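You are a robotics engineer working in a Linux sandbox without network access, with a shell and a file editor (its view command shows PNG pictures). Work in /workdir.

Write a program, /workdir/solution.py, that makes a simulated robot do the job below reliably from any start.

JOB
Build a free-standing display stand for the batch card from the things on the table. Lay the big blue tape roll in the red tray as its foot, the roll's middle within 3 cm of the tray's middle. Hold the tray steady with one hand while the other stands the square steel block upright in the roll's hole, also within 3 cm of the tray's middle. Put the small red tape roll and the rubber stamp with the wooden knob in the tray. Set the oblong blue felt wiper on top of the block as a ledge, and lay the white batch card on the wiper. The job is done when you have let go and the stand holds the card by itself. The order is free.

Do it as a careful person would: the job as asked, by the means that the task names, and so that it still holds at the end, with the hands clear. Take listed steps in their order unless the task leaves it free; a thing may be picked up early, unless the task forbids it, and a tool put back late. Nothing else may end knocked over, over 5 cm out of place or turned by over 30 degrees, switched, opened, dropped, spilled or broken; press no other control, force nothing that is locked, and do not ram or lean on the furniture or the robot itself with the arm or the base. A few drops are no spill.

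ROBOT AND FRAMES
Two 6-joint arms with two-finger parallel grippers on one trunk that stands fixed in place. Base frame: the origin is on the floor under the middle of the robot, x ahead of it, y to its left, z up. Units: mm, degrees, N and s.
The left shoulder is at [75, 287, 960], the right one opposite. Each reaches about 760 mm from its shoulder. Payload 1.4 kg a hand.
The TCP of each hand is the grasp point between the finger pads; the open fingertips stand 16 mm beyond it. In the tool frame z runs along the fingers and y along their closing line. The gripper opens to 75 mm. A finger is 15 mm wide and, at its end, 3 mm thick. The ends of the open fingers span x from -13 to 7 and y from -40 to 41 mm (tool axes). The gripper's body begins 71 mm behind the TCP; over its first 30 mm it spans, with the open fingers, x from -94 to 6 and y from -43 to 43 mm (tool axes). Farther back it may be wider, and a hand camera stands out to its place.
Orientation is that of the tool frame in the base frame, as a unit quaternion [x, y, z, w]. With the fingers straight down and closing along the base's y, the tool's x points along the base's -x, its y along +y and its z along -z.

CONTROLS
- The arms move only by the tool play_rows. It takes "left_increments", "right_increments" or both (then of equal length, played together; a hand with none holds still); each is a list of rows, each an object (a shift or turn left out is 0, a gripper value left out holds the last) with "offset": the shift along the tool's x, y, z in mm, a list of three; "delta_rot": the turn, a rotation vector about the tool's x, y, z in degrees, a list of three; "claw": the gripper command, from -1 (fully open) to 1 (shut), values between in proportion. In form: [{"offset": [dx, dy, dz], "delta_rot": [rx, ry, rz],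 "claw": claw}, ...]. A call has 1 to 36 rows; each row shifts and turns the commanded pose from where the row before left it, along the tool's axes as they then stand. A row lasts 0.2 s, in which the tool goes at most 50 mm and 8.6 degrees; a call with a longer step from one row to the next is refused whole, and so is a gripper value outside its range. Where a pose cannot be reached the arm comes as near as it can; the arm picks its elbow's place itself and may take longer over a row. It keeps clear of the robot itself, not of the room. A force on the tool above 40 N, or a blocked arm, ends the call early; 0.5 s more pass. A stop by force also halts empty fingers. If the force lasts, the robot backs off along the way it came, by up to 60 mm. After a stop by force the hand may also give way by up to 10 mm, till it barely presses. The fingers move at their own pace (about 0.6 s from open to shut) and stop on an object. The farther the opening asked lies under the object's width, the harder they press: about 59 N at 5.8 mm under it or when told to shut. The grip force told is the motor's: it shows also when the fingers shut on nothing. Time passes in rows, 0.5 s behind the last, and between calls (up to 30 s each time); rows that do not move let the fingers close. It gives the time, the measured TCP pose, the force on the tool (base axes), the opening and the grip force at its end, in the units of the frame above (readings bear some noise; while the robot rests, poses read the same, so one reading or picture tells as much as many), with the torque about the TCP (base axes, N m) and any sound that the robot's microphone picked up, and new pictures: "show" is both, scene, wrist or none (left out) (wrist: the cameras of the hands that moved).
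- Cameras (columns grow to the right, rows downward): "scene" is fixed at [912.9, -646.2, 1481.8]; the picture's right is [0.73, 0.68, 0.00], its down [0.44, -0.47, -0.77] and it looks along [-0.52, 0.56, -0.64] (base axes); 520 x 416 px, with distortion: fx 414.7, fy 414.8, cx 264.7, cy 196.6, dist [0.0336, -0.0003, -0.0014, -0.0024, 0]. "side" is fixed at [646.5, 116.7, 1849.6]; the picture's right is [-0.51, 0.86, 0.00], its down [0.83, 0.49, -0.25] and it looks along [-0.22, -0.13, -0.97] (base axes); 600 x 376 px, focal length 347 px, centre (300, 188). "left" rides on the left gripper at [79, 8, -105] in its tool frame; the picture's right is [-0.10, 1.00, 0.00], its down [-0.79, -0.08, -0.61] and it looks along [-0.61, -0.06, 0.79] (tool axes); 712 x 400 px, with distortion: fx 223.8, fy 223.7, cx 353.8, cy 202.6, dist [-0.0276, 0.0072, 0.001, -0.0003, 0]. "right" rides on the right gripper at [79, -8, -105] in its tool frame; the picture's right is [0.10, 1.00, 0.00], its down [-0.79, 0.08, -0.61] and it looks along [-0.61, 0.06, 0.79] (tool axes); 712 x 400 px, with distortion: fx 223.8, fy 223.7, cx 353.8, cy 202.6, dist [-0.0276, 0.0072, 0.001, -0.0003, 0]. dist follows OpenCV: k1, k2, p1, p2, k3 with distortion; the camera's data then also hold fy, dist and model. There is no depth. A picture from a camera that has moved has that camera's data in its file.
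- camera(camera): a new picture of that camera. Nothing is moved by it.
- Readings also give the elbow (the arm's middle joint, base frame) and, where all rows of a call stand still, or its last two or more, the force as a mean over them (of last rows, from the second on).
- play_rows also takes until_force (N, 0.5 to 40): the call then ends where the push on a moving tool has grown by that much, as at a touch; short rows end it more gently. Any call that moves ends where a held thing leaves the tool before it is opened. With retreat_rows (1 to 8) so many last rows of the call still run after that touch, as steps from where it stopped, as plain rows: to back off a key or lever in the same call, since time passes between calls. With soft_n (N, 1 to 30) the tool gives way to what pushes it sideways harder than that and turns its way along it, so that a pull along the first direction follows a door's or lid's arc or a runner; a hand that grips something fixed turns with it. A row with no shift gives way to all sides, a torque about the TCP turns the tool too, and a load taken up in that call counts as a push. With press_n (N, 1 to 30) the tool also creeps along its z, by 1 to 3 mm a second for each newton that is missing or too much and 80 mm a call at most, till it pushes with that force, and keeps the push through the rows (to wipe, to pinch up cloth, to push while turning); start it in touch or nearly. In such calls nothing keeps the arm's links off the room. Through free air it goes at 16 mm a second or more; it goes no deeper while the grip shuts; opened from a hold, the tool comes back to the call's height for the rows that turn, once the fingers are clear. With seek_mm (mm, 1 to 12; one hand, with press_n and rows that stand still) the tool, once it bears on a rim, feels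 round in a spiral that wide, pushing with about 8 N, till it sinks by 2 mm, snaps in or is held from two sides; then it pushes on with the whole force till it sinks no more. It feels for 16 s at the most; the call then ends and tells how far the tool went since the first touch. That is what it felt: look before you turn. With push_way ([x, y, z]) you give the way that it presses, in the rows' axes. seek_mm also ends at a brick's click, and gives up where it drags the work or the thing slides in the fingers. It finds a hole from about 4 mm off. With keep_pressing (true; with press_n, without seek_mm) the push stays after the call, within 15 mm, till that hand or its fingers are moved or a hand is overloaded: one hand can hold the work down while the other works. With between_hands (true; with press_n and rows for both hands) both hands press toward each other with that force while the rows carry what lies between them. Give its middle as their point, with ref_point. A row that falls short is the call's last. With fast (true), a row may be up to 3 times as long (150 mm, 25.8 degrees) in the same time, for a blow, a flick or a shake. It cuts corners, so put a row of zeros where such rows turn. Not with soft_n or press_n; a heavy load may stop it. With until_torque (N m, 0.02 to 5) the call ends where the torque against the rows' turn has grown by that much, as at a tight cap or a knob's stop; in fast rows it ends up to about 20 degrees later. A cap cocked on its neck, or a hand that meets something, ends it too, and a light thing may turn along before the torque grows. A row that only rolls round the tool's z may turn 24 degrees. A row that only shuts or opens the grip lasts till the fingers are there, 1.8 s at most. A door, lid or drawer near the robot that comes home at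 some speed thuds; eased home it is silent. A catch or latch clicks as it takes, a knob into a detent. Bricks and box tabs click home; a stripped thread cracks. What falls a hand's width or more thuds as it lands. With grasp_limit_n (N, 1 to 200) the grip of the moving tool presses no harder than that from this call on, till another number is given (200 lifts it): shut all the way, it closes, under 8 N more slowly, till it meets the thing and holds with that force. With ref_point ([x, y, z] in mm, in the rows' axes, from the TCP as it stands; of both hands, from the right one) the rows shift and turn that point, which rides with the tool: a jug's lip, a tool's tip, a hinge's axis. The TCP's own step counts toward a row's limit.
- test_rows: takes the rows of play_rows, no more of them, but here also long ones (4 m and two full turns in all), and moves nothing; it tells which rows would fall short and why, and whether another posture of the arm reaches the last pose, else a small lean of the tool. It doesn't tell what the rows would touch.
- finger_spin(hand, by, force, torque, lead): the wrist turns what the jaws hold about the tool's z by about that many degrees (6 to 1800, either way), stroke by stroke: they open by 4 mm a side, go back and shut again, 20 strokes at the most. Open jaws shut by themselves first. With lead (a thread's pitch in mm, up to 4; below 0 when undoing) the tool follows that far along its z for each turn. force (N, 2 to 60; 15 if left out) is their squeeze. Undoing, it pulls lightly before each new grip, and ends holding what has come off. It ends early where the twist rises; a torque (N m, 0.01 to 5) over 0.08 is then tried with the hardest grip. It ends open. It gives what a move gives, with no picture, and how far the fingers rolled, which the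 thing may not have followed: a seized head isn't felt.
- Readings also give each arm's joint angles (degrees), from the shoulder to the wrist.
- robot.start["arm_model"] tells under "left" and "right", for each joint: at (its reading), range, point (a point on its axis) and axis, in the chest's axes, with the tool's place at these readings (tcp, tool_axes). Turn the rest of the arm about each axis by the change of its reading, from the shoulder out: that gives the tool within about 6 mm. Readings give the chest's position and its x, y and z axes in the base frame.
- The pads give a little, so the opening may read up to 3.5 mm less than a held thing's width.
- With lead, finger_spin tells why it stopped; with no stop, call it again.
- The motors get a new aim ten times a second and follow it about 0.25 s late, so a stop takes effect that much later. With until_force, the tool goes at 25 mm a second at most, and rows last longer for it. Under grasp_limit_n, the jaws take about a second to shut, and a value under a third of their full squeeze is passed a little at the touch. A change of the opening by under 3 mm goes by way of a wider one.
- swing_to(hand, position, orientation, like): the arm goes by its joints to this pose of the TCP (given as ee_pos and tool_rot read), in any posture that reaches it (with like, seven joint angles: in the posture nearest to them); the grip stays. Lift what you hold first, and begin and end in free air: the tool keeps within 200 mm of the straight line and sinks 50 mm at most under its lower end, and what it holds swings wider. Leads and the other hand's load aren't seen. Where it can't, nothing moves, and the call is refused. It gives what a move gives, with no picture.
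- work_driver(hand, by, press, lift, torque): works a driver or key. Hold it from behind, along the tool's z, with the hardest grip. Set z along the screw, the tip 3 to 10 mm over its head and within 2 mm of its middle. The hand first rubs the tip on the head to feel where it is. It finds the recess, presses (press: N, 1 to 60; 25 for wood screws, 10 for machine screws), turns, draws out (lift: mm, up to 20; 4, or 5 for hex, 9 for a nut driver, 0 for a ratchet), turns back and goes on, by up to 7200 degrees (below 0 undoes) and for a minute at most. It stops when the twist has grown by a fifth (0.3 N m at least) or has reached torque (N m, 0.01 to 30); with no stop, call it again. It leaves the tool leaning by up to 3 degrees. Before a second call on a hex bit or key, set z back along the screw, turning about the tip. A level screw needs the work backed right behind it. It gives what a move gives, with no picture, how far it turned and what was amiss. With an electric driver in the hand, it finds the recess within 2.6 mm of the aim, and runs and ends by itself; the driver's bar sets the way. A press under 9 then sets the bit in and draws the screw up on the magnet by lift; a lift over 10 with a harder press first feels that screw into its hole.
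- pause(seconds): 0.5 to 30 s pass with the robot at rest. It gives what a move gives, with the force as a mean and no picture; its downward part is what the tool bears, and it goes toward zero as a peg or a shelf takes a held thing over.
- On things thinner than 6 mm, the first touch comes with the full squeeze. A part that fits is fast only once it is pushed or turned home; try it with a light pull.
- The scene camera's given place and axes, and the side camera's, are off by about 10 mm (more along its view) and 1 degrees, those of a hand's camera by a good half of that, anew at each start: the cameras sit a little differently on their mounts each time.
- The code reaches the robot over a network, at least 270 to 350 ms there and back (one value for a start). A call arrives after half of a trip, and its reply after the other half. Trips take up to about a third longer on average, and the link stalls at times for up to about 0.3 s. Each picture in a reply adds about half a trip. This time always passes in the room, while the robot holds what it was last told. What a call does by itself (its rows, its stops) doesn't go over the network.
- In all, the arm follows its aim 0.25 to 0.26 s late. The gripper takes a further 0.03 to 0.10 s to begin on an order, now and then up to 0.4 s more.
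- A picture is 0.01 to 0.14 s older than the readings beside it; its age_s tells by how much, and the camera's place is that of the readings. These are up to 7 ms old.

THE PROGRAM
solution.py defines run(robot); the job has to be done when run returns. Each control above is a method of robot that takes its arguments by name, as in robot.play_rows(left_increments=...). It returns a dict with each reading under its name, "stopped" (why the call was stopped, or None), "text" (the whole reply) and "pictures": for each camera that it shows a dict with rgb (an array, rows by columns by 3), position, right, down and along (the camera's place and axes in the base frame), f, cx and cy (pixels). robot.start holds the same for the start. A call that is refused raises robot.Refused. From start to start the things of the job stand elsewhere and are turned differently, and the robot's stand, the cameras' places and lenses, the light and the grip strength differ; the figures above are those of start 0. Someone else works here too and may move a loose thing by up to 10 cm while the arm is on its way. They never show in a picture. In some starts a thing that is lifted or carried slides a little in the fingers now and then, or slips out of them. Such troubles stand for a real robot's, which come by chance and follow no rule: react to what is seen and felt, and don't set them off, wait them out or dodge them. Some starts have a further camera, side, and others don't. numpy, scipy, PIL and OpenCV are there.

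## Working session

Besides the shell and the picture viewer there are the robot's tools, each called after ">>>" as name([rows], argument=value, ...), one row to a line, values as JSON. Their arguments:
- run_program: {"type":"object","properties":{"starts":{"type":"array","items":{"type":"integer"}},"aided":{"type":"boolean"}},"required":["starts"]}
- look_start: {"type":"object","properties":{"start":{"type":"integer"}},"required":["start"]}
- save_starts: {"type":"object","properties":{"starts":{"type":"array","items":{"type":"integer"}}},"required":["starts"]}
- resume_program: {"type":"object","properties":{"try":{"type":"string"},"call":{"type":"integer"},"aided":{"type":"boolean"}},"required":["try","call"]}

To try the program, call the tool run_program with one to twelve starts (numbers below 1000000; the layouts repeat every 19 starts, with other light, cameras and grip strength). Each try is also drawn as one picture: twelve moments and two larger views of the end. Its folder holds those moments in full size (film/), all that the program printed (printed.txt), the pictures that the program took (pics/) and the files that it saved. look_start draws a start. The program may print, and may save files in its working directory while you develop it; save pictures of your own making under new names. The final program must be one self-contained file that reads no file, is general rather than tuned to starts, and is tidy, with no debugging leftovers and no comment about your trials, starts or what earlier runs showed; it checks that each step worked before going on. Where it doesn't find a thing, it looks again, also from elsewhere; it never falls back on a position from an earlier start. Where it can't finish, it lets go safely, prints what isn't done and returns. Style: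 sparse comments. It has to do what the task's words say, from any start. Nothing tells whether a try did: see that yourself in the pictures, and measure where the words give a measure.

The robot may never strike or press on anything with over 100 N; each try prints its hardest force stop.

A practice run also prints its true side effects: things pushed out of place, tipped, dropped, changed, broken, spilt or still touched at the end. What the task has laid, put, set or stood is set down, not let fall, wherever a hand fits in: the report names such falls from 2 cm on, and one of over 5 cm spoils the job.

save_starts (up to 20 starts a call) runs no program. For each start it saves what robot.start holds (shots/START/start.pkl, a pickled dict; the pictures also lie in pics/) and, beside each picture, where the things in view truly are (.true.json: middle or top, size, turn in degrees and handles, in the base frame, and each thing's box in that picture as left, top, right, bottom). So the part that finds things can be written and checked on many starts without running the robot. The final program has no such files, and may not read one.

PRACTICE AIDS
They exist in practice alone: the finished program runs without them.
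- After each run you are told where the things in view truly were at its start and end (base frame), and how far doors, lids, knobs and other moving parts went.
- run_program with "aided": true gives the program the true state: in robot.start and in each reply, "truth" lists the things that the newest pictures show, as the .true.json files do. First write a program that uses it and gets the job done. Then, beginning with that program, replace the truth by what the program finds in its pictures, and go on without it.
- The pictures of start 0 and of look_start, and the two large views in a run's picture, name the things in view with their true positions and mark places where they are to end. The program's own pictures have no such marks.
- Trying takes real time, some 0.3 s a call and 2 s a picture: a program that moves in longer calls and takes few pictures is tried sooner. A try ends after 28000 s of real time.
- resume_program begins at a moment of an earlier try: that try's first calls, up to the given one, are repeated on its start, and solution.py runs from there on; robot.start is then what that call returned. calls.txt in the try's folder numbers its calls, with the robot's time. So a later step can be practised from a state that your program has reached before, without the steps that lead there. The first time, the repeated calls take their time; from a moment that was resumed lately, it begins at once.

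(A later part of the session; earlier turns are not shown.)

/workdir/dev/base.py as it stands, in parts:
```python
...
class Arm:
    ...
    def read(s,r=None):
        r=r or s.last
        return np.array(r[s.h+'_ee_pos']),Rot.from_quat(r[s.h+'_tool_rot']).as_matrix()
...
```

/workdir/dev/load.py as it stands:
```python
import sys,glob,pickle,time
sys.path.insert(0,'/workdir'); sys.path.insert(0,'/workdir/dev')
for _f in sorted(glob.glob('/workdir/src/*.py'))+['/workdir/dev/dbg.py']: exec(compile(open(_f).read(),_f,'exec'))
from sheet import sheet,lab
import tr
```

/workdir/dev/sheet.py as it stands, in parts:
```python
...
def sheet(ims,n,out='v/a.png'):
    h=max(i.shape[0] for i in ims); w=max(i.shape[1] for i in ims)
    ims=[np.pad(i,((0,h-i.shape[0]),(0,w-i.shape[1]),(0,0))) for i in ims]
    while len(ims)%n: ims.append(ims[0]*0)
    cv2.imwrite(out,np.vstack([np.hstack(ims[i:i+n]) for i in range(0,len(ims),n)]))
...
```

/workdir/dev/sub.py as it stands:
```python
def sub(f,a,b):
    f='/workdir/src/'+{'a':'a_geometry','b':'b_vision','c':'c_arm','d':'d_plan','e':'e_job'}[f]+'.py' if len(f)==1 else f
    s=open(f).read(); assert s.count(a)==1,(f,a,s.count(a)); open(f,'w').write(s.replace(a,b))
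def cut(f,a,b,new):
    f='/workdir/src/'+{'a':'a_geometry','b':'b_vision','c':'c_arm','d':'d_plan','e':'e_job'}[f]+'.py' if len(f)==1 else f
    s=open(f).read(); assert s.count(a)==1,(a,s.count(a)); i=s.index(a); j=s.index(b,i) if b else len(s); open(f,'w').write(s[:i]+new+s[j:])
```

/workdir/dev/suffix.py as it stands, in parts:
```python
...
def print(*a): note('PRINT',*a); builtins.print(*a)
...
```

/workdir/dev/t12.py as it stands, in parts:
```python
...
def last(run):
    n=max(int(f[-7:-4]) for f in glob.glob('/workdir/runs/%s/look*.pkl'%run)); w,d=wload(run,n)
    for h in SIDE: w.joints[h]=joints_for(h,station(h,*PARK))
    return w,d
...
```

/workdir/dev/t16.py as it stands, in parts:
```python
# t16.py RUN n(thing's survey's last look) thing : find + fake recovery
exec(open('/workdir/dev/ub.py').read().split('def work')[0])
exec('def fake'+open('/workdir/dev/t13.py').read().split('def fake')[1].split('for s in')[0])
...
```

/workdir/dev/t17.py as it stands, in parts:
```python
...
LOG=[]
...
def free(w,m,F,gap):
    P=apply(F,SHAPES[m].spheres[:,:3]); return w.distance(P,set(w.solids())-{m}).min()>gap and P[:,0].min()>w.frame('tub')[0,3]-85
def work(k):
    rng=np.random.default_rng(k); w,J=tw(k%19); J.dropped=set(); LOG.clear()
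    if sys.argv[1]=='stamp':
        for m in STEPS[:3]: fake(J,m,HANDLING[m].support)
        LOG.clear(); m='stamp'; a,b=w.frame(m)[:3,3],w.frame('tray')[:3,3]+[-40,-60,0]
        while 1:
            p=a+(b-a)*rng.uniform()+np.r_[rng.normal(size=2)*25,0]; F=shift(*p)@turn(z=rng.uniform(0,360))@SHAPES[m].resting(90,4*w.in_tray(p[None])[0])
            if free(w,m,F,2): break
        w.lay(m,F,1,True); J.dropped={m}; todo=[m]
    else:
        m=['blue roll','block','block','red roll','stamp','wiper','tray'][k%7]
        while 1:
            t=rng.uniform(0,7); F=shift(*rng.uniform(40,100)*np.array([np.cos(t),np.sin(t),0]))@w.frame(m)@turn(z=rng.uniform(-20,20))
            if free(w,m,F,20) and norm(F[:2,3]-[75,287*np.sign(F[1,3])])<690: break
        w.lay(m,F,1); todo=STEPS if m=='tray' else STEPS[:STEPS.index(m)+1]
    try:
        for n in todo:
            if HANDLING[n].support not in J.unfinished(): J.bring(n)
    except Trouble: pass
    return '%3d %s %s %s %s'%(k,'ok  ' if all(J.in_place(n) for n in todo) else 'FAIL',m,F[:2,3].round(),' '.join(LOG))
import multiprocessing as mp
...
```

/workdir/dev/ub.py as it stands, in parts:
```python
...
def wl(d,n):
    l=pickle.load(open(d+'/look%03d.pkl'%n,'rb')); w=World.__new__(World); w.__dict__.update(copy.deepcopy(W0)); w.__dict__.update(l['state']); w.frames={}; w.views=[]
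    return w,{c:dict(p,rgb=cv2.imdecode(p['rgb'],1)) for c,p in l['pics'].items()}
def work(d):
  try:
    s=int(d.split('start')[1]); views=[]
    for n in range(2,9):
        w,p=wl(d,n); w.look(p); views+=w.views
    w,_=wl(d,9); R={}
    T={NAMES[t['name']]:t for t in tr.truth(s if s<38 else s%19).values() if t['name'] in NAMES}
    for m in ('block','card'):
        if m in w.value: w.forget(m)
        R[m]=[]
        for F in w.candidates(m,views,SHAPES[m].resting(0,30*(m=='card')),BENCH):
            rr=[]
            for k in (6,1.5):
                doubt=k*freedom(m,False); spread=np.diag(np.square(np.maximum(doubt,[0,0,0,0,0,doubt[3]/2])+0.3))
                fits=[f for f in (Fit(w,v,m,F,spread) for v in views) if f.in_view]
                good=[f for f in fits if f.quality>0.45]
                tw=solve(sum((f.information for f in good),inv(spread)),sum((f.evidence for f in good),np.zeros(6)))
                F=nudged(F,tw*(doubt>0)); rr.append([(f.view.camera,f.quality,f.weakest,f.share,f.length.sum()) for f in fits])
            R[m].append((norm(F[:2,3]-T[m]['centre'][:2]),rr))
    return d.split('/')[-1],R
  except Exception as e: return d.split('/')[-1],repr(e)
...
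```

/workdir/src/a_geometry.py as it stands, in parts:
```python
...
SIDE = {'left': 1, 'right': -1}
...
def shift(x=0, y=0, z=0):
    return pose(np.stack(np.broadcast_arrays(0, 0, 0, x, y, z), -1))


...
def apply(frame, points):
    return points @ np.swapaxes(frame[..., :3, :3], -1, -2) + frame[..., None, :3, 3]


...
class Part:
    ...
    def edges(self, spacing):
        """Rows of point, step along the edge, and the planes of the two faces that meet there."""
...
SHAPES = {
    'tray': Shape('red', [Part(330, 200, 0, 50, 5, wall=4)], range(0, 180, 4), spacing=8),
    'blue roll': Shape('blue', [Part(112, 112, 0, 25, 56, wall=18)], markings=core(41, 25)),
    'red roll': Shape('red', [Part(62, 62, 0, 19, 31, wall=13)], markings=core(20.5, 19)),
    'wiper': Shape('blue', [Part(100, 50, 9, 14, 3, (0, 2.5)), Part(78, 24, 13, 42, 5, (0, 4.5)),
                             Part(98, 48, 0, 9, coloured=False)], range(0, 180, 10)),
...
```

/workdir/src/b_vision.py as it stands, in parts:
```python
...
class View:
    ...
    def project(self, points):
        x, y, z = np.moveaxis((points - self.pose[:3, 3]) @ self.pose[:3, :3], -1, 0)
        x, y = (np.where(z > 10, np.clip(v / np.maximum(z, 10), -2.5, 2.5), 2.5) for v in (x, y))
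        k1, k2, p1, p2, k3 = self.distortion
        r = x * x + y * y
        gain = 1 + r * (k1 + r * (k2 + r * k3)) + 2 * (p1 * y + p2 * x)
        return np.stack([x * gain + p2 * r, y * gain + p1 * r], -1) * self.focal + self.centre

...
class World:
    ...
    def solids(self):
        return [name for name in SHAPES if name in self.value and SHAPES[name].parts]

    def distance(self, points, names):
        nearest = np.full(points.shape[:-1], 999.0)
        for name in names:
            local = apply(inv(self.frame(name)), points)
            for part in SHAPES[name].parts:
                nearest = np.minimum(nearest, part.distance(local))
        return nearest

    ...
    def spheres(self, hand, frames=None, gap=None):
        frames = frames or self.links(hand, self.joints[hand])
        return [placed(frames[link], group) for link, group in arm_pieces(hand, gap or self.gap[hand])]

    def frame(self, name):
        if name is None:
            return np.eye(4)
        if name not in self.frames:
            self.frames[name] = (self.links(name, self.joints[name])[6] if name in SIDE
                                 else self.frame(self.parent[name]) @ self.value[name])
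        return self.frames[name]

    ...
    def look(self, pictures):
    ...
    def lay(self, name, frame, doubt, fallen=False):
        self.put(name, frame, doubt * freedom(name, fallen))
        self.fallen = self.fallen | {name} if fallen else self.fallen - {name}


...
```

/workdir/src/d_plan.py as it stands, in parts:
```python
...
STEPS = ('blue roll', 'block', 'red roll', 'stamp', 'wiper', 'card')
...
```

>>> run_program(starts=[123,124,125,126,127,128,129,130], aided=true)

```text
start 123: the program ran to its end; ended at 495 s after 225 calls; force stops 0; side effects: none; picture: runs/020_start123/film.png
truly, at the start (base frame, mm): masking tape middle [611.0, -321.0, 792.0], turned -21.0 degrees; reject tray middle [604.0, -62.0, 805.0], turned 87.0 degrees; height gauge block middle [555.0, 315.0, 825.0], turned 112.0 degrees; insulating tape middle [690.0, 389.0, 789.0], turned -119.0 degrees; rubber stamp middle [453.0, -511.0, 819.0], turned -82.0 degrees; felt wiper middle [441.0, -320.0, 801.0], turned -145.0 degrees; batch card middle [460.0, 240.0, 811.0], turned -90.0 degrees; thermal paste tub middle [460.0, 240.0, 795.0], turned -90.0 degrees; main switch middle [475.0, -757.0, 852.0], turned to 0.0 degrees (shut -90.0, open 0.0); feed start button middle [450.0, -830.0, 847.0], slid to -0.0 (shut 0.0, open 5.0)
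truly, at the end (base frame, mm): masking tape middle [605.0, -59.0, 796.0], turned -14.0 degrees; reject tray middle [605.0, -61.0, 805.0], turned 87.0 degrees; height gauge block middle [603.0, -57.0, 829.0], turned 65.0 degrees; insulating tape middle [588.0, 49.0, 793.0], turned -115.0 degrees; rubber stamp middle [560.0, -168.0, 823.0], turned -34.0 degrees; felt wiper middle [572.0, -347.0, 800.0], turned 178.0 degrees; batch card middle [460.0, 240.0, 811.0], turned -90.0 degrees; thermal paste tub middle [460.0, 240.0, 795.0], turned -90.0 degrees; busbar middle [575.0, 613.0, 787.0], turned -87.0 degrees; main switch middle [475.0, -757.0, 852.0], turned to 0.0 degrees (shut -90.0, open 0.0); mica board middle [465.0, 740.0, 781.0], turned -88.0 degrees
truly, parts that move: main switch turns from -90 (shut) to 0 (open) degrees: 0 at the start, 0 to 0 on the way, 0 at the end; feed start button slides from 0 (shut) to 5 (open) mm: -0 at the start, -0 to -0 on the way, -0 at the end; pusher back button slides from 0 (shut) to 5 (open) mm: -0 at the start, -0 to -0 on the way, -0 at the end; stack press button slides from 0 (shut) to 5 (open) mm: -0 at the start, -0 to -0 on the way, -0 at the end; cell call button slides from 0 (shut) to 5 (open) mm: -0 at the start, -0 to -0 on the way, -0 at the end; clamp switch turns from -45 (shut) to 45 (open) degrees: -45 at the start, -45 to -45 on the way, -45 at the end; feed speed switch turns from -45 (shut) to 45 (open) degrees: -45 at the start, -45 to -45 on the way, -45 at the end; middle cupboard right door turns from 0 (shut) to 110 (open) degrees: 0 at the start, 0 to 0 on the way, 0 at the end
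DROP wiper [ 510. -248.  887.]
Trouble: let fall on purpose
There is no way to take the wiper.
Trouble: not in place: wiper, card
There is no way to take the wiper.
Trouble: not in place: wiper, card
There is no way to take the wiper.
Trouble: not in place: wiper, card
There is no way to take the wiper.
Trouble: not in place: wiper, card
Not done: wiper, card

start 124: the program ran to its end; ended at 696 s after 301 calls; force stops 0; side effects: none; picture: runs/020_start124/film.png
truly, at the start (base frame, mm): masking tape middle [521.0, -396.0, 792.0], turned 91.0 degrees; reject tray middle [543.0, -87.0, 805.0], turned 104.0 degrees; height gauge block middle [506.0, 134.0, 825.0], turned -72.0 degrees; insulating tape middle [650.0, 302.0, 789.0], turned -68.0 degrees; rubber stamp middle [383.0, -571.0, 819.0], turned 125.0 degrees; felt wiper middle [379.0, -351.0, 801.0], turned 60.0 degrees; batch card middle [410.0, 190.0, 811.0], turned -90.0 degrees; thermal paste tub middle [410.0, 190.0, 795.0], turned -90.0 degrees; main switch middle [425.0, -807.0, 852.0], turned to 0.0 degrees (shut -90.0, open 0.0)
truly, at the end (base frame, mm): masking tape middle [546.0, -82.0, 796.0], turned 134.0 degrees; reject tray middle [543.0, -84.0, 805.0], turned 104.0 degrees; height gauge block middle [545.0, -81.0, 829.0], turned 134.0 degrees; insulating tape middle [670.0, 218.0, 789.0], turned -67.0 degrees; rubber stamp middle [533.0, -196.0, 823.0], turned -176.0 degrees; felt wiper middle [545.0, -80.0, 896.0], turned 30.0 degrees; batch card middle [545.0, -80.0, 918.0], turned -80.0 degrees; thermal paste tub middle [410.0, 190.0, 795.0], turned -90.0 degrees; busbar middle [525.0, 563.0, 787.0], turned -87.0 degrees; mica board middle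 [415.0, 690.0, 781.0], turned -88.0 degrees; busbar middle [525.0, 619.0, 787.0], turned -93.0 degrees; busbar middle [573.0, 563.0, 787.0], turned -91.0 degrees; busbar tray middle [550.0, 620.0, 790.0], turned -90.0 degrees; busbar middle [525.0, 675.0, 787.0], turned -94.0 degrees; pusher back button middle [660.0, -430.0, 832.0], slid to -0.0 (shut 0.0, open 5.0); busbar middle [573.0, 619.0, 787.0], turned -94.0 degrees
truly, parts that move: main switch turns from -90 (shut) to 0 (open) degrees: 0 at the start, 0 to 0 on the way, 0 at the end; pusher back button slides from 0 (shut) to 5 (open) mm: -0 at the start, -0 to -0 on the way, -0 at the end; stack press button slides from 0 (shut) to 5 (open) mm: -0 at the start, -0 to -0 on the way, -0 at the end; cell call button slides from 0 (shut) to 5 (open) mm: -0 at the start, -0 to -0 on the way, -0 at the end; clamp switch turns from -45 (shut) to 45 (open) degrees: -45 at the start, -45 to -45 on the way, -45 at the end; middle cupboard right door turns from 0 (shut) to 110 (open) degrees: 0 at the start, 0 to 0 on the way, 0 at the end; stack pusher slides from 90 (shut) to -500 (open) mm: 0 at the start, 0 to 0 on the way, 0 at the end; feed speed switch turns from -45 (shut) to 45 (open) degrees: -45 at the start, -45 to -45 on the way, -45 at the end
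DROP block [524. 110. 871.]
Trouble: let fall on purpose
Trouble: the red roll is not seen where it was
There is no way to take the red roll.
Trouble: not in place: red roll
There is no way to take the red roll.
Trouble: not in place: red roll
There is no way to take the red roll.
Trouble: not in place: red roll
Not done: red roll

start 125: the program ran to its end; ended at 899 s after 296 calls; force stops 0; side effects: stamp on the floor; picture: runs/020_start125/film.png
truly, at the start (base frame, mm): masking tape middle [591.0, -411.0, 792.0], turned -48.0 degrees; reject tray middle [520.0, 7.0, 805.0], turned -166.0 degrees; height gauge block middle [699.0, 186.0, 825.0], turned 41.0 degrees; insulating tape middle [609.0, 409.0, 789.0], turned 18.0 degrees; rubber stamp middle [446.0, -426.0, 819.0], turned 61.0 degrees; felt wiper middle [489.0, -213.0, 801.0], turned -94.0 degrees; batch card middle [460.0, 240.0, 811.0], turned -90.0 degrees; thermal paste tub middle [460.0, 240.0, 795.0], turned -90.0 degrees; main switch middle [475.0, -757.0, 852.0], turned to 0.0 degrees (shut -90.0, open 0.0); feed start button middle [450.0, -830.0, 847.0], slid to -0.0 (shut 0.0, open 5.0)
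truly, at the end (base frame, mm): masking tape middle [522.0, 10.0, 796.0], turned 16.0 degrees; reject tray middle [521.0, 8.0, 805.0], turned -167.0 degrees; height gauge block middle [521.0, 11.0, 829.0], turned -67.0 degrees; insulating tape middle [420.0, 19.0, 793.0], turned -48.0 degrees; rubber stamp middle [406.0, -487.0, 16.0], turned -79.0 degrees; felt wiper middle [520.0, 12.0, 896.0], turned -141.0 degrees; batch card middle [519.0, 11.0, 918.0], turned -101.0 degrees; thermal paste tub middle [460.0, 240.0, 795.0], turned -90.0 degrees; busbar middle [575.0, 613.0, 787.0], turned -87.0 degrees; main switch middle [475.0, -757.0, 852.0], turned to 0.0 degrees (shut -90.0, open 0.0)
truly, parts that move: main switch turns from -90 (shut) to 0 (open) degrees: 0 at the start, 0 to 0 on the way, 0 at the end; feed start button slides from 0 (shut) to 5 (open) mm: -0 at the start, -0 to -0 on the way, -0 at the end; pusher back button slides from 0 (shut) to 5 (open) mm: -0 at the start, -0 to -0 on the way, -0 at the end; stack press button slides from 0 (shut) to 5 (open) mm: -0 at the start, -0 to -0 on the way, -0 at the end; cell call button slides from 0 (shut) to 5 (open) mm: -0 at the start, -0 to -0 on the way, -0 at the end; clamp switch turns from -45 (shut) to 45 (open) degrees: -45 at the start, -45 to -45 on the way, -45 at the end; feed speed switch turns from -45 (shut) to 45 (open) degrees: -45 at the start, -45 to -45 on the way, -45 at the end; stack pusher slides from 90 (shut) to -500 (open) mm: -0 at the start, -0 to -0 on the way, -0 at the end
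DROP stamp [ 457. -229.  856.]
Trouble: let fall on purpose
Trouble: not found: stamp
Trouble: not found: stamp
Trouble: not in place: stamp
Trouble: not in place: stamp
Not done: stamp

start 126: the program ran to its end; ended at 530 s after 241 calls; force stops 0; side effects: none; picture: runs/020_start126/film.png
truly, at the start (base frame, mm): masking tape middle [673.0, -347.0, 792.0], turned -9.0 degrees; reject tray middle [589.0, -141.0, 805.0], turned -8.0 degrees; height gauge block middle [676.0, 105.0, 825.0], turned -99.0 degrees; insulating tape middle [715.0, 231.0, 789.0], turned 105.0 degrees; rubber stamp middle [469.0, -570.0, 819.0], turned -147.0 degrees; felt wiper middle [536.0, -342.0, 801.0], turned -103.0 degrees; batch card middle [510.0, 190.0, 811.0], turned -90.0 degrees; thermal paste tub middle [510.0, 190.0, 795.0], turned -90.0 degrees
truly, at the end (base frame, mm): masking tape middle [590.0, -140.0, 796.0], turned -25.0 degrees; reject tray middle [590.0, -141.0, 805.0], turned -8.0 degrees; height gauge block middle [591.0, -139.0, 829.0], turned -122.0 degrees; insulating tape middle [501.0, -93.0, 793.0], turned 127.0 degrees; rubber stamp middle [479.0, -165.0, 823.0], turned -88.0 degrees; felt wiper middle [592.0, -140.0, 896.0], turned 19.0 degrees; batch card middle [590.0, -141.0, 918.0], turned -87.0 degrees; thermal paste tub middle [510.0, 190.0, 795.0], turned -90.0 degrees
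truly, parts that move: pusher back button slides from 0 (shut) to 5 (open) mm: -0 at the start, -0 to -0 on the way, -0 at the end; stack press button slides from 0 (shut) to 5 (open) mm: -0 at the start, -0 to -0 on the way, -0 at the end; cell call button slides from 0 (shut) to 5 (open) mm: -0 at the start, -0 to -0 on the way, -0 at the end; clamp switch turns from -45 (shut) to 45 (open) degrees: -45 at the start, -45 to -45 on the way, -45 at the end; main switch turns from -90 (shut) to 0 (open) degrees: 0 at the start, 0 to 0 on the way, 0 at the end; feed start button slides from 0 (shut) to 5 (open) mm: -0 at the start, -0 to -0 on the way, -0 at the end; middle cupboard right door turns from 0 (shut) to 110 (open) degrees: 0 at the start, 0 to 0 on the way, 0 at the end; middle cupboard left door turns from 0 (shut) to 110 (open) degrees: 0 at the start, 0 to 0 on the way, 0 at the end
DROP wiper [ 556. -244.  877.]
Trouble: let fall on purpose
The stand holds the card.

start 127: the program ran to its end; ended at 838 s after 409 calls; force stops 0; side effects: none; picture: runs/020_start127/film.png
truly, at the start (base frame, mm): masking tape middle [581.0, -288.0, 792.0], turned 86.0 degrees; reject tray middle [543.0, -65.0, 805.0], turned -179.0 degrees; height gauge block middle [605.0, 232.0, 825.0], turned -180.0 degrees; insulating tape middle [605.0, 462.0, 789.0], turned 123.0 degrees; rubber stamp middle [557.0, -434.0, 819.0], turned 104.0 degrees; felt wiper middle [454.0, -216.0, 801.0], turned -1.0 degrees; batch card middle [460.0, 290.0, 811.0], turned -90.0 degrees; main switch middle [475.0, -707.0, 852.0], turned to 0.0 degrees (shut -90.0, open 0.0); thermal paste tub middle [460.0, 290.0, 795.0], turned -90.0 degrees; feed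 start button middle [450.0, -780.0, 847.0], slid to -0.0 (shut 0.0, open 5.0)
truly, at the end (base frame, mm): masking tape middle [548.0, -64.0, 796.0], turned 101.0 degrees; reject tray middle [543.0, -65.0, 805.0], turned -179.0 degrees; height gauge block middle [546.0, -63.0, 829.0], turned -39.0 degrees; insulating tape middle [447.0, -31.0, 793.0], turned 44.0 degrees; rubber stamp middle [438.0, -108.0, 823.0], turned 151.0 degrees; felt wiper middle [546.0, -64.0, 896.0], turned 26.0 degrees; batch card middle [545.0, -64.0, 918.0], turned -84.0 degrees; thermal paste tub middle [461.0, 290.0, 795.0], turned -90.0 degrees; main switch middle [475.0, -707.0, 852.0], turned to 0.0 degrees (shut -90.0, open 0.0); feed start button middle [450.0, -780.0, 847.0], slid to -0.0 (shut 0.0, open 5.0)
truly, parts that move: main switch turns from -90 (shut) to 0 (open) degrees: 0 at the start, 0 to 0 on the way, 0 at the end; feed start button slides from 0 (shut) to 5 (open) mm: -0 at the start, -0 to -0 on the way, -0 at the end; pusher back button slides from 0 (shut) to 5 (open) mm: -0 at the start, -0 to -0 on the way, -0 at the end; stack press button slides from 0 (shut) to 5 (open) mm: -0 at the start, -0 to -0 on the way, -0 at the end; cell call button slides from 0 (shut) to 5 (open) mm: -0 at the start, -0 to -0 on the way, -0 at the end; clamp switch turns from -45 (shut) to 45 (open) degrees: -45 at the start, -45 to -45 on the way, -45 at the end; feed speed switch turns from -45 (shut) to 45 (open) degrees: -45 at the start, -45 to -45 on the way, -45 at the end; feed stop button slides from 0 (shut) to 5 (open) mm: -0 at the start, -0 to -0 on the way, -0 at the end
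Trouble: stopped (left hand): the held thing left the tool; the commanded pose is now the measured one
DROP block [627. 184. 844.]
Trouble: let fall on purpose
Trouble: stopped (left hand): the held thing left the tool; the commanded pose is now the measured one
The stand holds the card.

start 128: the program ran to its end; ended at 550 s after 257 calls; force stops 0; side effects: none; picture: runs/020_start128/film.png
truly, at the start (base frame, mm): masking tape middle [647.0, -306.0, 792.0], turned 26.0 degrees; reject tray middle [634.0, 12.0, 805.0], turned -100.0 degrees; height gauge block middle [632.0, 258.0, 825.0], turned 69.0 degrees; insulating tape middle [745.0, 415.0, 789.0], turned -93.0 degrees; rubber stamp middle [468.0, -465.0, 819.0], turned -173.0 degrees; felt wiper middle [496.0, -271.0, 801.0], turned 158.0 degrees; batch card middle [510.0, 290.0, 811.0], turned -90.0 degrees; thermal paste tub middle [510.0, 290.0, 795.0], turned -90.0 degrees; main switch middle [525.0, -707.0, 852.0], turned to 0.0 degrees (shut -90.0, open 0.0); feed start button middle [500.0, -780.0, 847.0], slid to -0.0 (shut 0.0, open 5.0)
truly, at the end (base frame, mm): masking tape middle [637.0, 12.0, 796.0], turned 28.0 degrees; reject tray middle [636.0, 7.0, 805.0], turned -100.0 degrees; height gauge block middle [637.0, 10.0, 829.0], turned 60.0 degrees; insulating tape middle [609.0, -100.0, 793.0], turned -133.0 degrees; rubber stamp middle [600.0, 110.0, 823.0], turned -99.0 degrees; felt wiper middle [641.0, 12.0, 896.0], turned -151.0 degrees; batch card middle [641.0, 13.0, 918.0], turned -76.0 degrees; thermal paste tub middle [510.0, 290.0, 795.0], turned -90.0 degrees; main switch middle [525.0, -707.0, 852.0], turned to 0.0 degrees (shut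 -90.0, open 0.0)
truly, parts that move: main switch turns from -90 (shut) to 0 (open) degrees: 0 at the start, 0 to 0 on the way, 0 at the end; feed start button slides from 0 (shut) to 5 (open) mm: -0 at the start, -0 to -0 on the way, -0 at the end; pusher back button slides from 0 (shut) to 5 (open) mm: -0 at the start, -0 to -0 on the way, -0 at the end; stack press button slides from 0 (shut) to 5 (open) mm: -0 at the start, -0 to -0 on the way, -0 at the end; cell call button slides from 0 (shut) to 5 (open) mm: -0 at the start, -0 to -0 on the way, -0 at the end; clamp switch turns from -45 (shut) to 45 (open) degrees: -45 at the start, -45 to -45 on the way, -45 at the end; feed speed switch turns from -45 (shut) to 45 (open) degrees: -45 at the start, -45 to -45 on the way, -45 at the end; feed stop button slides from 0 (shut) to 5 (open) mm: -0 at the start, -0 to -0 on the way, -0 at the end
DROP block [653. 233. 870.]
Trouble: let fall on purpose
The stand holds the card.

start 129: the program ran to its end; ended at 680 s after 346 calls; force stops 0; side effects: none; picture: runs/020_start129/film.png
truly, at the start (base frame, mm): masking tape middle [547.0, -291.0, 792.0], turned -168.0 degrees; reject tray middle [505.0, -70.0, 805.0], turned -2.0 degrees; height gauge block middle [547.0, 230.0, 825.0], turned -19.0 degrees; insulating tape middle [467.0, 436.0, 789.0], turned 38.0 degrees; rubber stamp middle [512.0, -393.0, 819.0], turned 11.0 degrees; felt wiper middle [393.0, -278.0, 801.0], turned 143.0 degrees; batch card middle [410.0, 290.0, 811.0], turned -90.0 degrees; main switch middle [425.0, -707.0, 852.0], turned to 0.0 degrees (shut -90.0, open 0.0); thermal paste tub middle [410.0, 290.0, 795.0], turned -90.0 degrees;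 feed start button middle [400.0, -780.0, 847.0], slid to -0.0 (shut 0.0, open 5.0); feed stop button middle [400.0, -840.0, 847.0], slid to -0.0 (shut 0.0, open 5.0); feed speed switch middle [480.0, -820.0, 853.0], turned to -45.0 degrees (shut -45.0, open 45.0); clamp switch middle [660.0, -508.0, 838.0], turned to -45.0 degrees (shut -45.0, open 45.0); cell call button middle [660.0, -440.0, 832.0], slid to -0.0 (shut 0.0, open 5.0)
truly, at the end (base frame, mm): masking tape middle [509.0, -72.0, 796.0], turned -167.0 degrees; reject tray middle [505.0, -72.0, 805.0], turned -1.0 degrees; height gauge block middle [511.0, -74.0, 829.0], turned 39.0 degrees; insulating tape middle [410.0, -33.0, 793.0], turned -35.0 degrees; rubber stamp middle [400.0, -108.0, 823.0], turned 60.0 degrees; felt wiper middle [512.0, -72.0, 896.0], turned -151.0 degrees; batch card middle [509.0, -75.0, 918.0], turned -96.0 degrees; thermal paste tub middle [410.0, 290.0, 795.0], turned -90.0 degrees; main switch middle [425.0, -707.0, 852.0], turned to 0.0 degrees (shut -90.0, open 0.0); feed start button middle [400.0, -780.0, 847.0], slid to -0.0 (shut 0.0, open 5.0); stack press button middle [660.0, -385.0, 832.0], slid to -0.0 (shut 0.0, open 5.0); cell call button middle [660.0, -440.0, 832.0], slid to -0.0 (shut 0.0, open 5.0); busbar middle [525.0, 663.0, 787.0], turned -87.0 degrees
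truly, parts that move: main switch turns from -90 (shut) to 0 (open) degrees: 0 at the start, 0 to 0 on the way, 0 at the end; feed start button slides from 0 (shut) to 5 (open) mm: -0 at the start, -0 to -0 on the way, -0 at the end; feed stop button slides from 0 (shut) to 5 (open) mm: -0 at the start, -0 to -0 on the way, -0 at the end; feed speed switch turns from -45 (shut) to 45 (open) degrees: -45 at the start, -45 to -45 on the way, -45 at the end; clamp switch turns from -45 (shut) to 45 (open) degrees: -45 at the start, -45 to -45 on the way, -45 at the end; cell call button slides from 0 (shut) to 5 (open) mm: -0 at the start, -0 to -0 on the way, -0 at the end; pusher back button slides from 0 (shut) to 5 (open) mm: -0 at the start, -0 to -0 on the way, -0 at the end; stack press button slides from 0 (shut) to 5 (open) mm: -0 at the start, -0 to -0 on the way, -0 at the end
DROP block [580. 146. 835.]
Trouble: let fall on purpose
Trouble: stopped (left hand): the held thing left the tool; the commanded pose is now the measured one
The stand holds the card.

start 130: the program ran to its end; ended at 775 s after 338 calls; force stops 0; side effects: end block tipped; picture: runs/020_start130/film.png
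truly, at the start (base frame, mm): masking tape middle [625.0, -349.0, 792.0], turned -124.0 degrees; reject tray middle [580.0, 76.0, 805.0], turned -4.0 degrees; height gauge block middle [669.0, 240.0, 825.0], turned 148.0 degrees; insulating tape middle [663.0, 386.0, 789.0], turned 93.0 degrees; rubber stamp middle [541.0, -472.0, 819.0], turned -137.0 degrees; felt wiper middle [493.0, -283.0, 801.0], turned 71.0 degrees; batch card middle [510.0, 290.0, 811.0], turned -90.0 degrees; main switch middle [525.0, -707.0, 852.0], turned to 0.0 degrees (shut -90.0, open 0.0); thermal paste tub middle [510.0, 290.0, 795.0], turned -90.0 degrees; feed start button middle [500.0, -780.0, 847.0], slid to -0.0 (shut 0.0, open 5.0)
truly, at the end (base frame, mm): masking tape middle [584.0, 75.0, 796.0], turned -73.0 degrees; reject tray middle [581.0, 77.0, 805.0], turned -5.0 degrees; height gauge block middle [585.0, 76.0, 829.0], turned 101.0 degrees; insulating tape middle [479.0, 111.0, 793.0], turned 77.0 degrees; rubber stamp middle [483.0, 36.0, 823.0], turned -34.0 degrees; felt wiper middle [588.0, 78.0, 896.0], turned 37.0 degrees; batch card middle [586.0, 75.0, 918.0], turned -83.0 degrees; thermal paste tub middle [510.0, 290.0, 795.0], turned -90.0 degrees; main switch middle [525.0, -707.0, 852.0], turned to 0.0 degrees (shut -90.0, open 0.0)
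truly, parts that move: main switch turns from -90 (shut) to 0 (open) degrees: 0 at the start, 0 to 0 on the way, 0 at the end; feed start button slides from 0 (shut) to 5 (open) mm: -0 at the start, -0 to -0 on the way, -0 at the end; pusher back button slides from 0 (shut) to 5 (open) mm: -0 at the start, -0 to -0 on the way, -0 at the end; stack press button slides from 0 (shut) to 5 (open) mm: -0 at the start, -0 to -0 on the way, -0 at the end; cell call button slides from 0 (shut) to 5 (open) mm: -0 at the start, -0 to -0 on the way, -0 at the end; clamp switch turns from -45 (shut) to 45 (open) degrees: -45 at the start, -45 to -45 on the way, -45 at the end; feed stop button slides from 0 (shut) to 5 (open) mm: -0 at the start, -0 to -0 on the way, -0 at the end; feed speed switch turns from -45 (shut) to 45 (open) degrees: -45 at the start, -45 to -45 on the way, -45 at the end
DROP block [666. 273. 867.]
Trouble: let fall on purpose
Trouble: not found: block
Trouble: the left hand does not get to its place
The stand holds the card.
```

```bash
cd /workdir; grep -n -B4 'PRINT Trouble: the red' runs/020_start124/log.txt | cut -c1-200;  grep -n 'FIND red\|FIND mach' runs/020_start124/log.txt | cut -c1-120; cat > /tmp/z.py <<'E'
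exec(open('/workdir/dev/ub.py').read().split('def work')[0])
d='/workdir/runs/020_start124'; ims=[]; N=len(glob.glob(d+'/look*.pkl')); P=np.array([670,218,800.])
for n in list(range(N-23,N)):
    w,p=wl(d,n)
    if 'right' in p and len(p)==1 and n<N-8: continue
    if 'scene' in p and n<N-1: continue
    w.look(p)
    for v in w.views:
        x,y=v.project(P); r=80 if v.camera in SIDE else 50
        if not(0<x<v.image.shape[1] and 0<y<v.image.shape[0]) or v.free[int(y),int(x)]<1: continue
        im=cv2.resize(cv2.getRectSubPix(v.image.astype(np.uint8),(2*r,2*r),(float(x),float(y)))[...,::-1],(480,480),interpolation=cv2.INTER_CUBIC)
        for part in SHAPES['machine'].parts[2:6]:
            E=np.array(part.edges(6))[:,:3]
            for u in (v.project(apply(w.frame('machine'),E))-[x,y])*240/r+240: cv2.circle(im,tuple(u.astype(int).tolist()),1,(0,255,0),-1)
        ims.append(lab(im,'%d %s'%(n,v.camera)))
print(w.frame('machine')[:3,3],w.frame('red roll')[:3,3],len(ims)); sheet(ims[-6:],3)
E
python /tmp/z.py
```

```text
307-  L45 le:left  0.66/542/0 le:tray 1.00/290/0 le:blue  0.75/228/0 le:red r 0.00/355/0! le:machi 0.00/26/0! le:block 0.71/192/0
308-     err blue (5,-6,0|0) tray(5,-6,-0|-0) block(4,-7,0|-0) red r(-14,79,0|0) stamp(3,-8,-0|-3) wiper(4,-7,-0|1) card(4,-5,-0|0) tub(4,-4,0|0)
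309-  L46 sc:tray 1.00/470/0 sc:blue  0.96/224/0 sc:red r 0.00/170/0! sc:wiper 1.00/107/0 sc:stamp 0.88/107/0 sc:machi 1.00/33/0 sc:card 0.95/168/0 sc:block 0.53/74/0 ri:tray 0.94/313/0 ri:blue  0.76/
310-     err blue (5,-6,0|0) tray(5,-6,-0|-0) block(4,-6,0|0) red r(-15,79,0|0) stamp(4,-8,-0|-2) wiper(4,-8,-0|1) card(3,-4,-0|0) tub(4,-4,0|0)
311:PRINT Trouble: the red roll is not seen where it was
7:FIND red roll new [(0.87, [659, 297, 780], 0), (0.87, [659, 297, 780], 0), (0.06, [655, -217, 784], 0), (0.05, [655, -
36:FIND red roll was 2.90 [] 0.0s
39:FIND machine new [(1.52, [664, -493, 780], 0), (1.0, [664, -493, 780], 0), (-0.31, [679, -505, 780], 0), (-0.64, [679
189:FIND red roll was 3.04 [] 0.1s
192:FIND machine was 1.20 [] 0.0s
343:FIND red roll was -1.81 [(2.18, [674, 214, 780], 2), (2.14, [674, 214, 779], 0), (2.06, [674, 214, 779], 0), (2.05, 
346:FIND machine was 1.30 [] 0.0s
533:FIND red roll was 0.56 [] 0.0s
535:FIND machine was 1.28 [] 0.0s
583:FIND red roll was 0.86 [] 0.0s
585:FIND machine was 1.06 [] 0.0s
[ 663.8 -493.6  780. ] [673.6 212.4 780. ] 10
```

View /workdir/v/a.png

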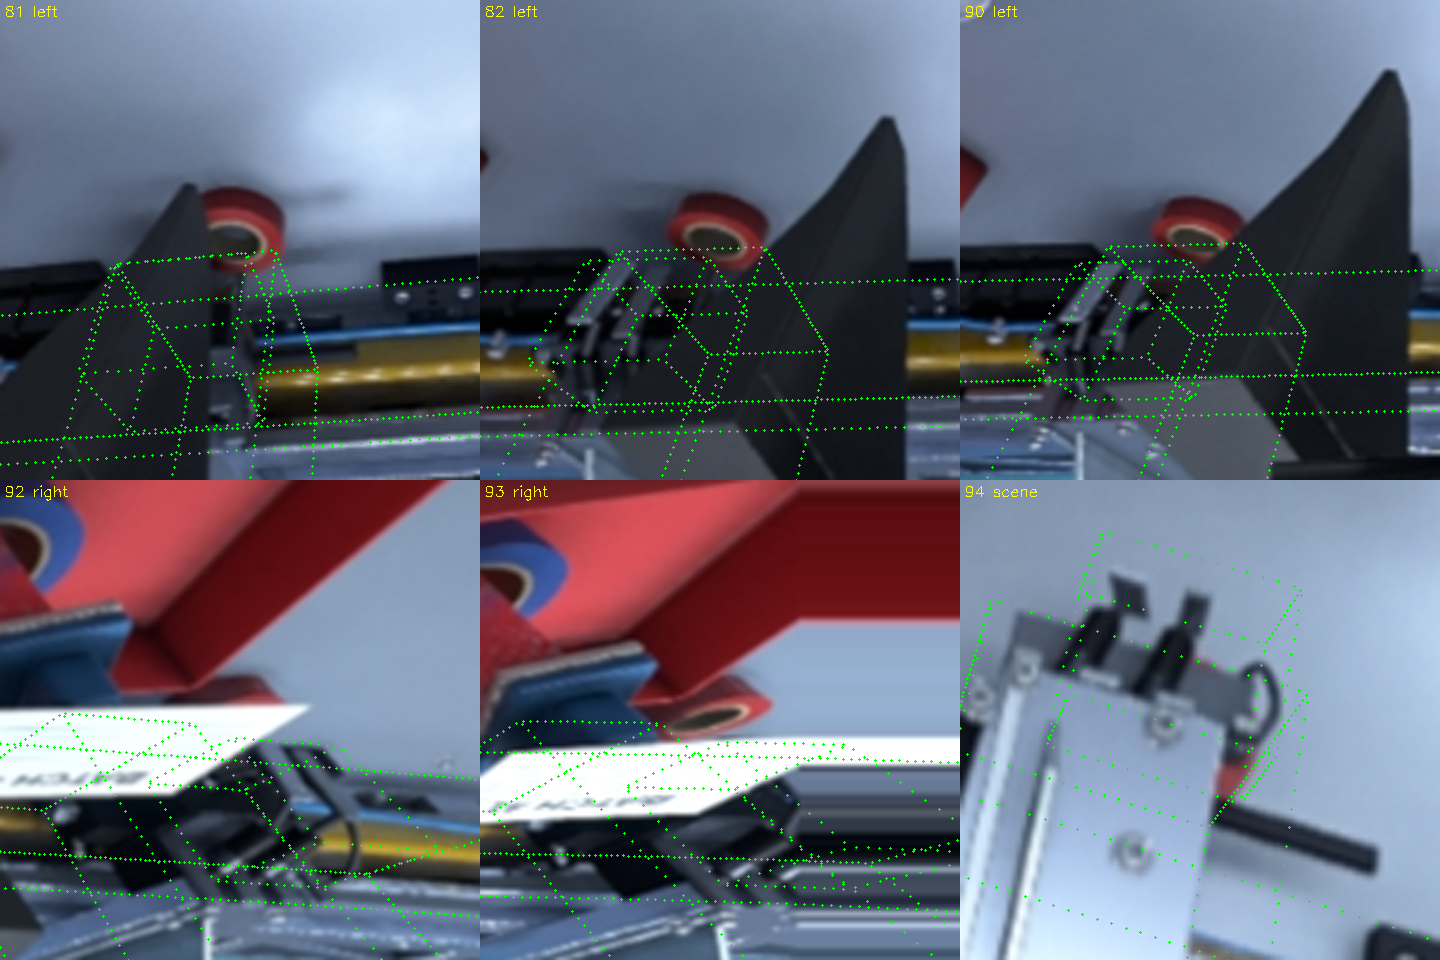

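```bash
cd /workdir && python - <<'E'
exec(open('dev/sub.py').read())
f='dev/t17.py'
sub(f,"m=['blue roll','block','block','red roll','stamp','wiper','tray'][k%7]","M=sys.argv[1].split(','); m=M[k//19%len(M)]")
sub(f,"rng.uniform(40,100)","rng.uniform(55,100)")
sub(f,"free(w,m,F,20) and norm(F[:2,3]-[75,287*np.sign(F[1,3])])<690","free(w,m,F,8)")
sub(f,"todo=STEPS if m=='tray' else STEPS[:STEPS.index(m)+1]","""todo=[m]
        for n in STEPS[:min(2,STEPS.index(m))]: w.lay(n,w.frame('tray')@shift(z=4),1)""")
sub(f,"F[:2,3].round(),' '.join(LOG))","F[:2,3].round(),'R%d rel %s '%(norm(F[:2,3]-[60,300*np.sign(F[1,3])]),(F-w.frame('machine'))[:2,3].round())+' '.join(LOG)+' near '+' '.join('%s%d'%(n[:4],d) for n in w.solids() if n!=m for d in [w.distance(apply(F,SHAPES[m].spheres[:,:3]),[n]).min()] if d<45))")
E
export OMP_NUM_THREADS=1 OPENBLAS_NUM_THREADS=1; timeout 560 python dev/t17.py 'red roll,blue roll,block,red roll,blue roll,wiper,stamp' 0 665 > /tmp/moved.txt; wc -l /tmp/moved.txt; grep 'FAIL\|[lr][3-9][0-9]' /tmp/moved.txt | sort -k3,4 | cut -c1-130
```

```text
665 /tmp/moved.txt
 53 ok   block [634. 237.] R577 rel [-26. 622.] blo>blu l88 near mach10
430 ok   blue roll [ 762. -322.] R702 rel [  2. 163.] blu>tra r32 near tray8 mach23
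400 ok   red roll [745. 485.] R709 rel [-15. 870.] red>tra l36 near 
182 FAIL block [758. 114.] R722 rel [ 48. 549.] blo>blu l100 near mach14
 31 FAIL blue roll [ 765. -334.] R705 rel [  5. 151.] blu>tra l100 near tray22 mach10
359 FAIL blue roll [ 687. -278.] R627 rel [-23. 207.] blu>tra l100 near tray22
435 FAIL blue roll [ 680. -277.] R620 rel [-30. 208.] blu>tra l100 near tray21
  1 FAIL red roll [795. 428.] R745 rel [ 35. 813.] red>tra l100 near mach24
 14 FAIL red roll [809. 383.] R753 rel [ 49. 768.] red>tra l100 near mach11
134 FAIL red roll [798. 441.] R751 rel [ 38. 826.] red>tra l100 near mach20
191 FAIL red roll [808. 449.] R763 rel [ 48. 834.] red>tra l100 near mach10
267 FAIL red roll [808. 417.] R757 rel [ 48. 802.] red>tra l100 near mach10
280 FAIL red roll [812. 472.] R771 rel [ 52. 857.] red>tra l100 near mach8
337 FAIL red roll [812. 429.] R762 rel [ 52. 814.] red>tra l100 near mach8
340 FAIL red roll [734. 275.] R674 rel [ 24. 760.] red>tra l100 near mach8
411 FAIL red roll [780. 301.] R720 rel [ 20. 786.] red>tra l100 near mach34
413 FAIL red roll [780. 469.] R739 rel [ 20. 854.] red>tra l100 near mach39
541 FAIL red roll [720. 323.] R660 rel [ 10. 758.] red>tra l100 near mach17
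601 FAIL red roll [778. 275.] R718 rel [ 18. 760.] red>tra l100 near mach11
603 FAIL red roll [758. 486.] R722 rel [ -2. 871.] red>tra l100 near 
373 FAIL wiper [ 576. -422.] R530 rel [-184.   63.] wip>blo l100 near 
```

View /workdir/runs/020_start130/film.png

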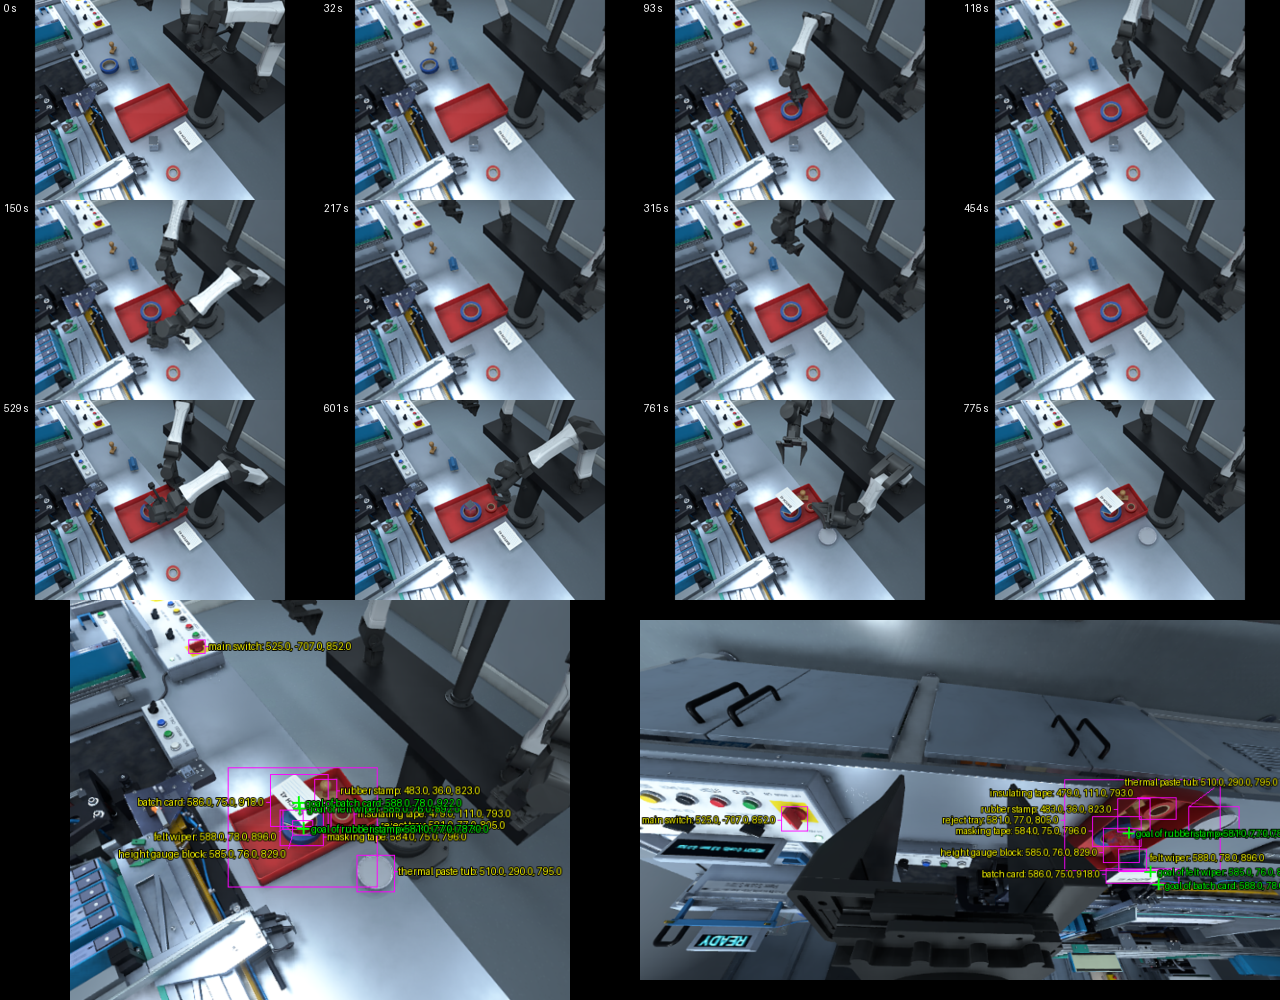

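```bash
cd /workdir && ls && wc -l src/*.py && cat build.sh && ls runs | tail -5
```

```text
build.sh
dev
old
pics
runs
shots
solution.py
src
start0
tr.py
v
  279 src/a_geometry.py
  466 src/b_vision.py
  130 src/c_arm.py
  206 src/d_plan.py
  274 src/e_job.py
 1355 total
#!/bin/bash
cd /workdir
if [ "$1" = final ]; then cat src/*.py > solution.py; else cat src/*.py dev/dbg.py dev/suffix.py > solution.py; fi
if [ "$1" = drop ]; then cat dev/drop.py >> solution.py; echo "_SEED=${2:-0}" >> solution.py; [ -n "$3" ] && echo "_DROPS=$3" >> solution.py; fi
python -c "import solution"
020_start126
020_start127
020_start128
020_start129
020_start130
```

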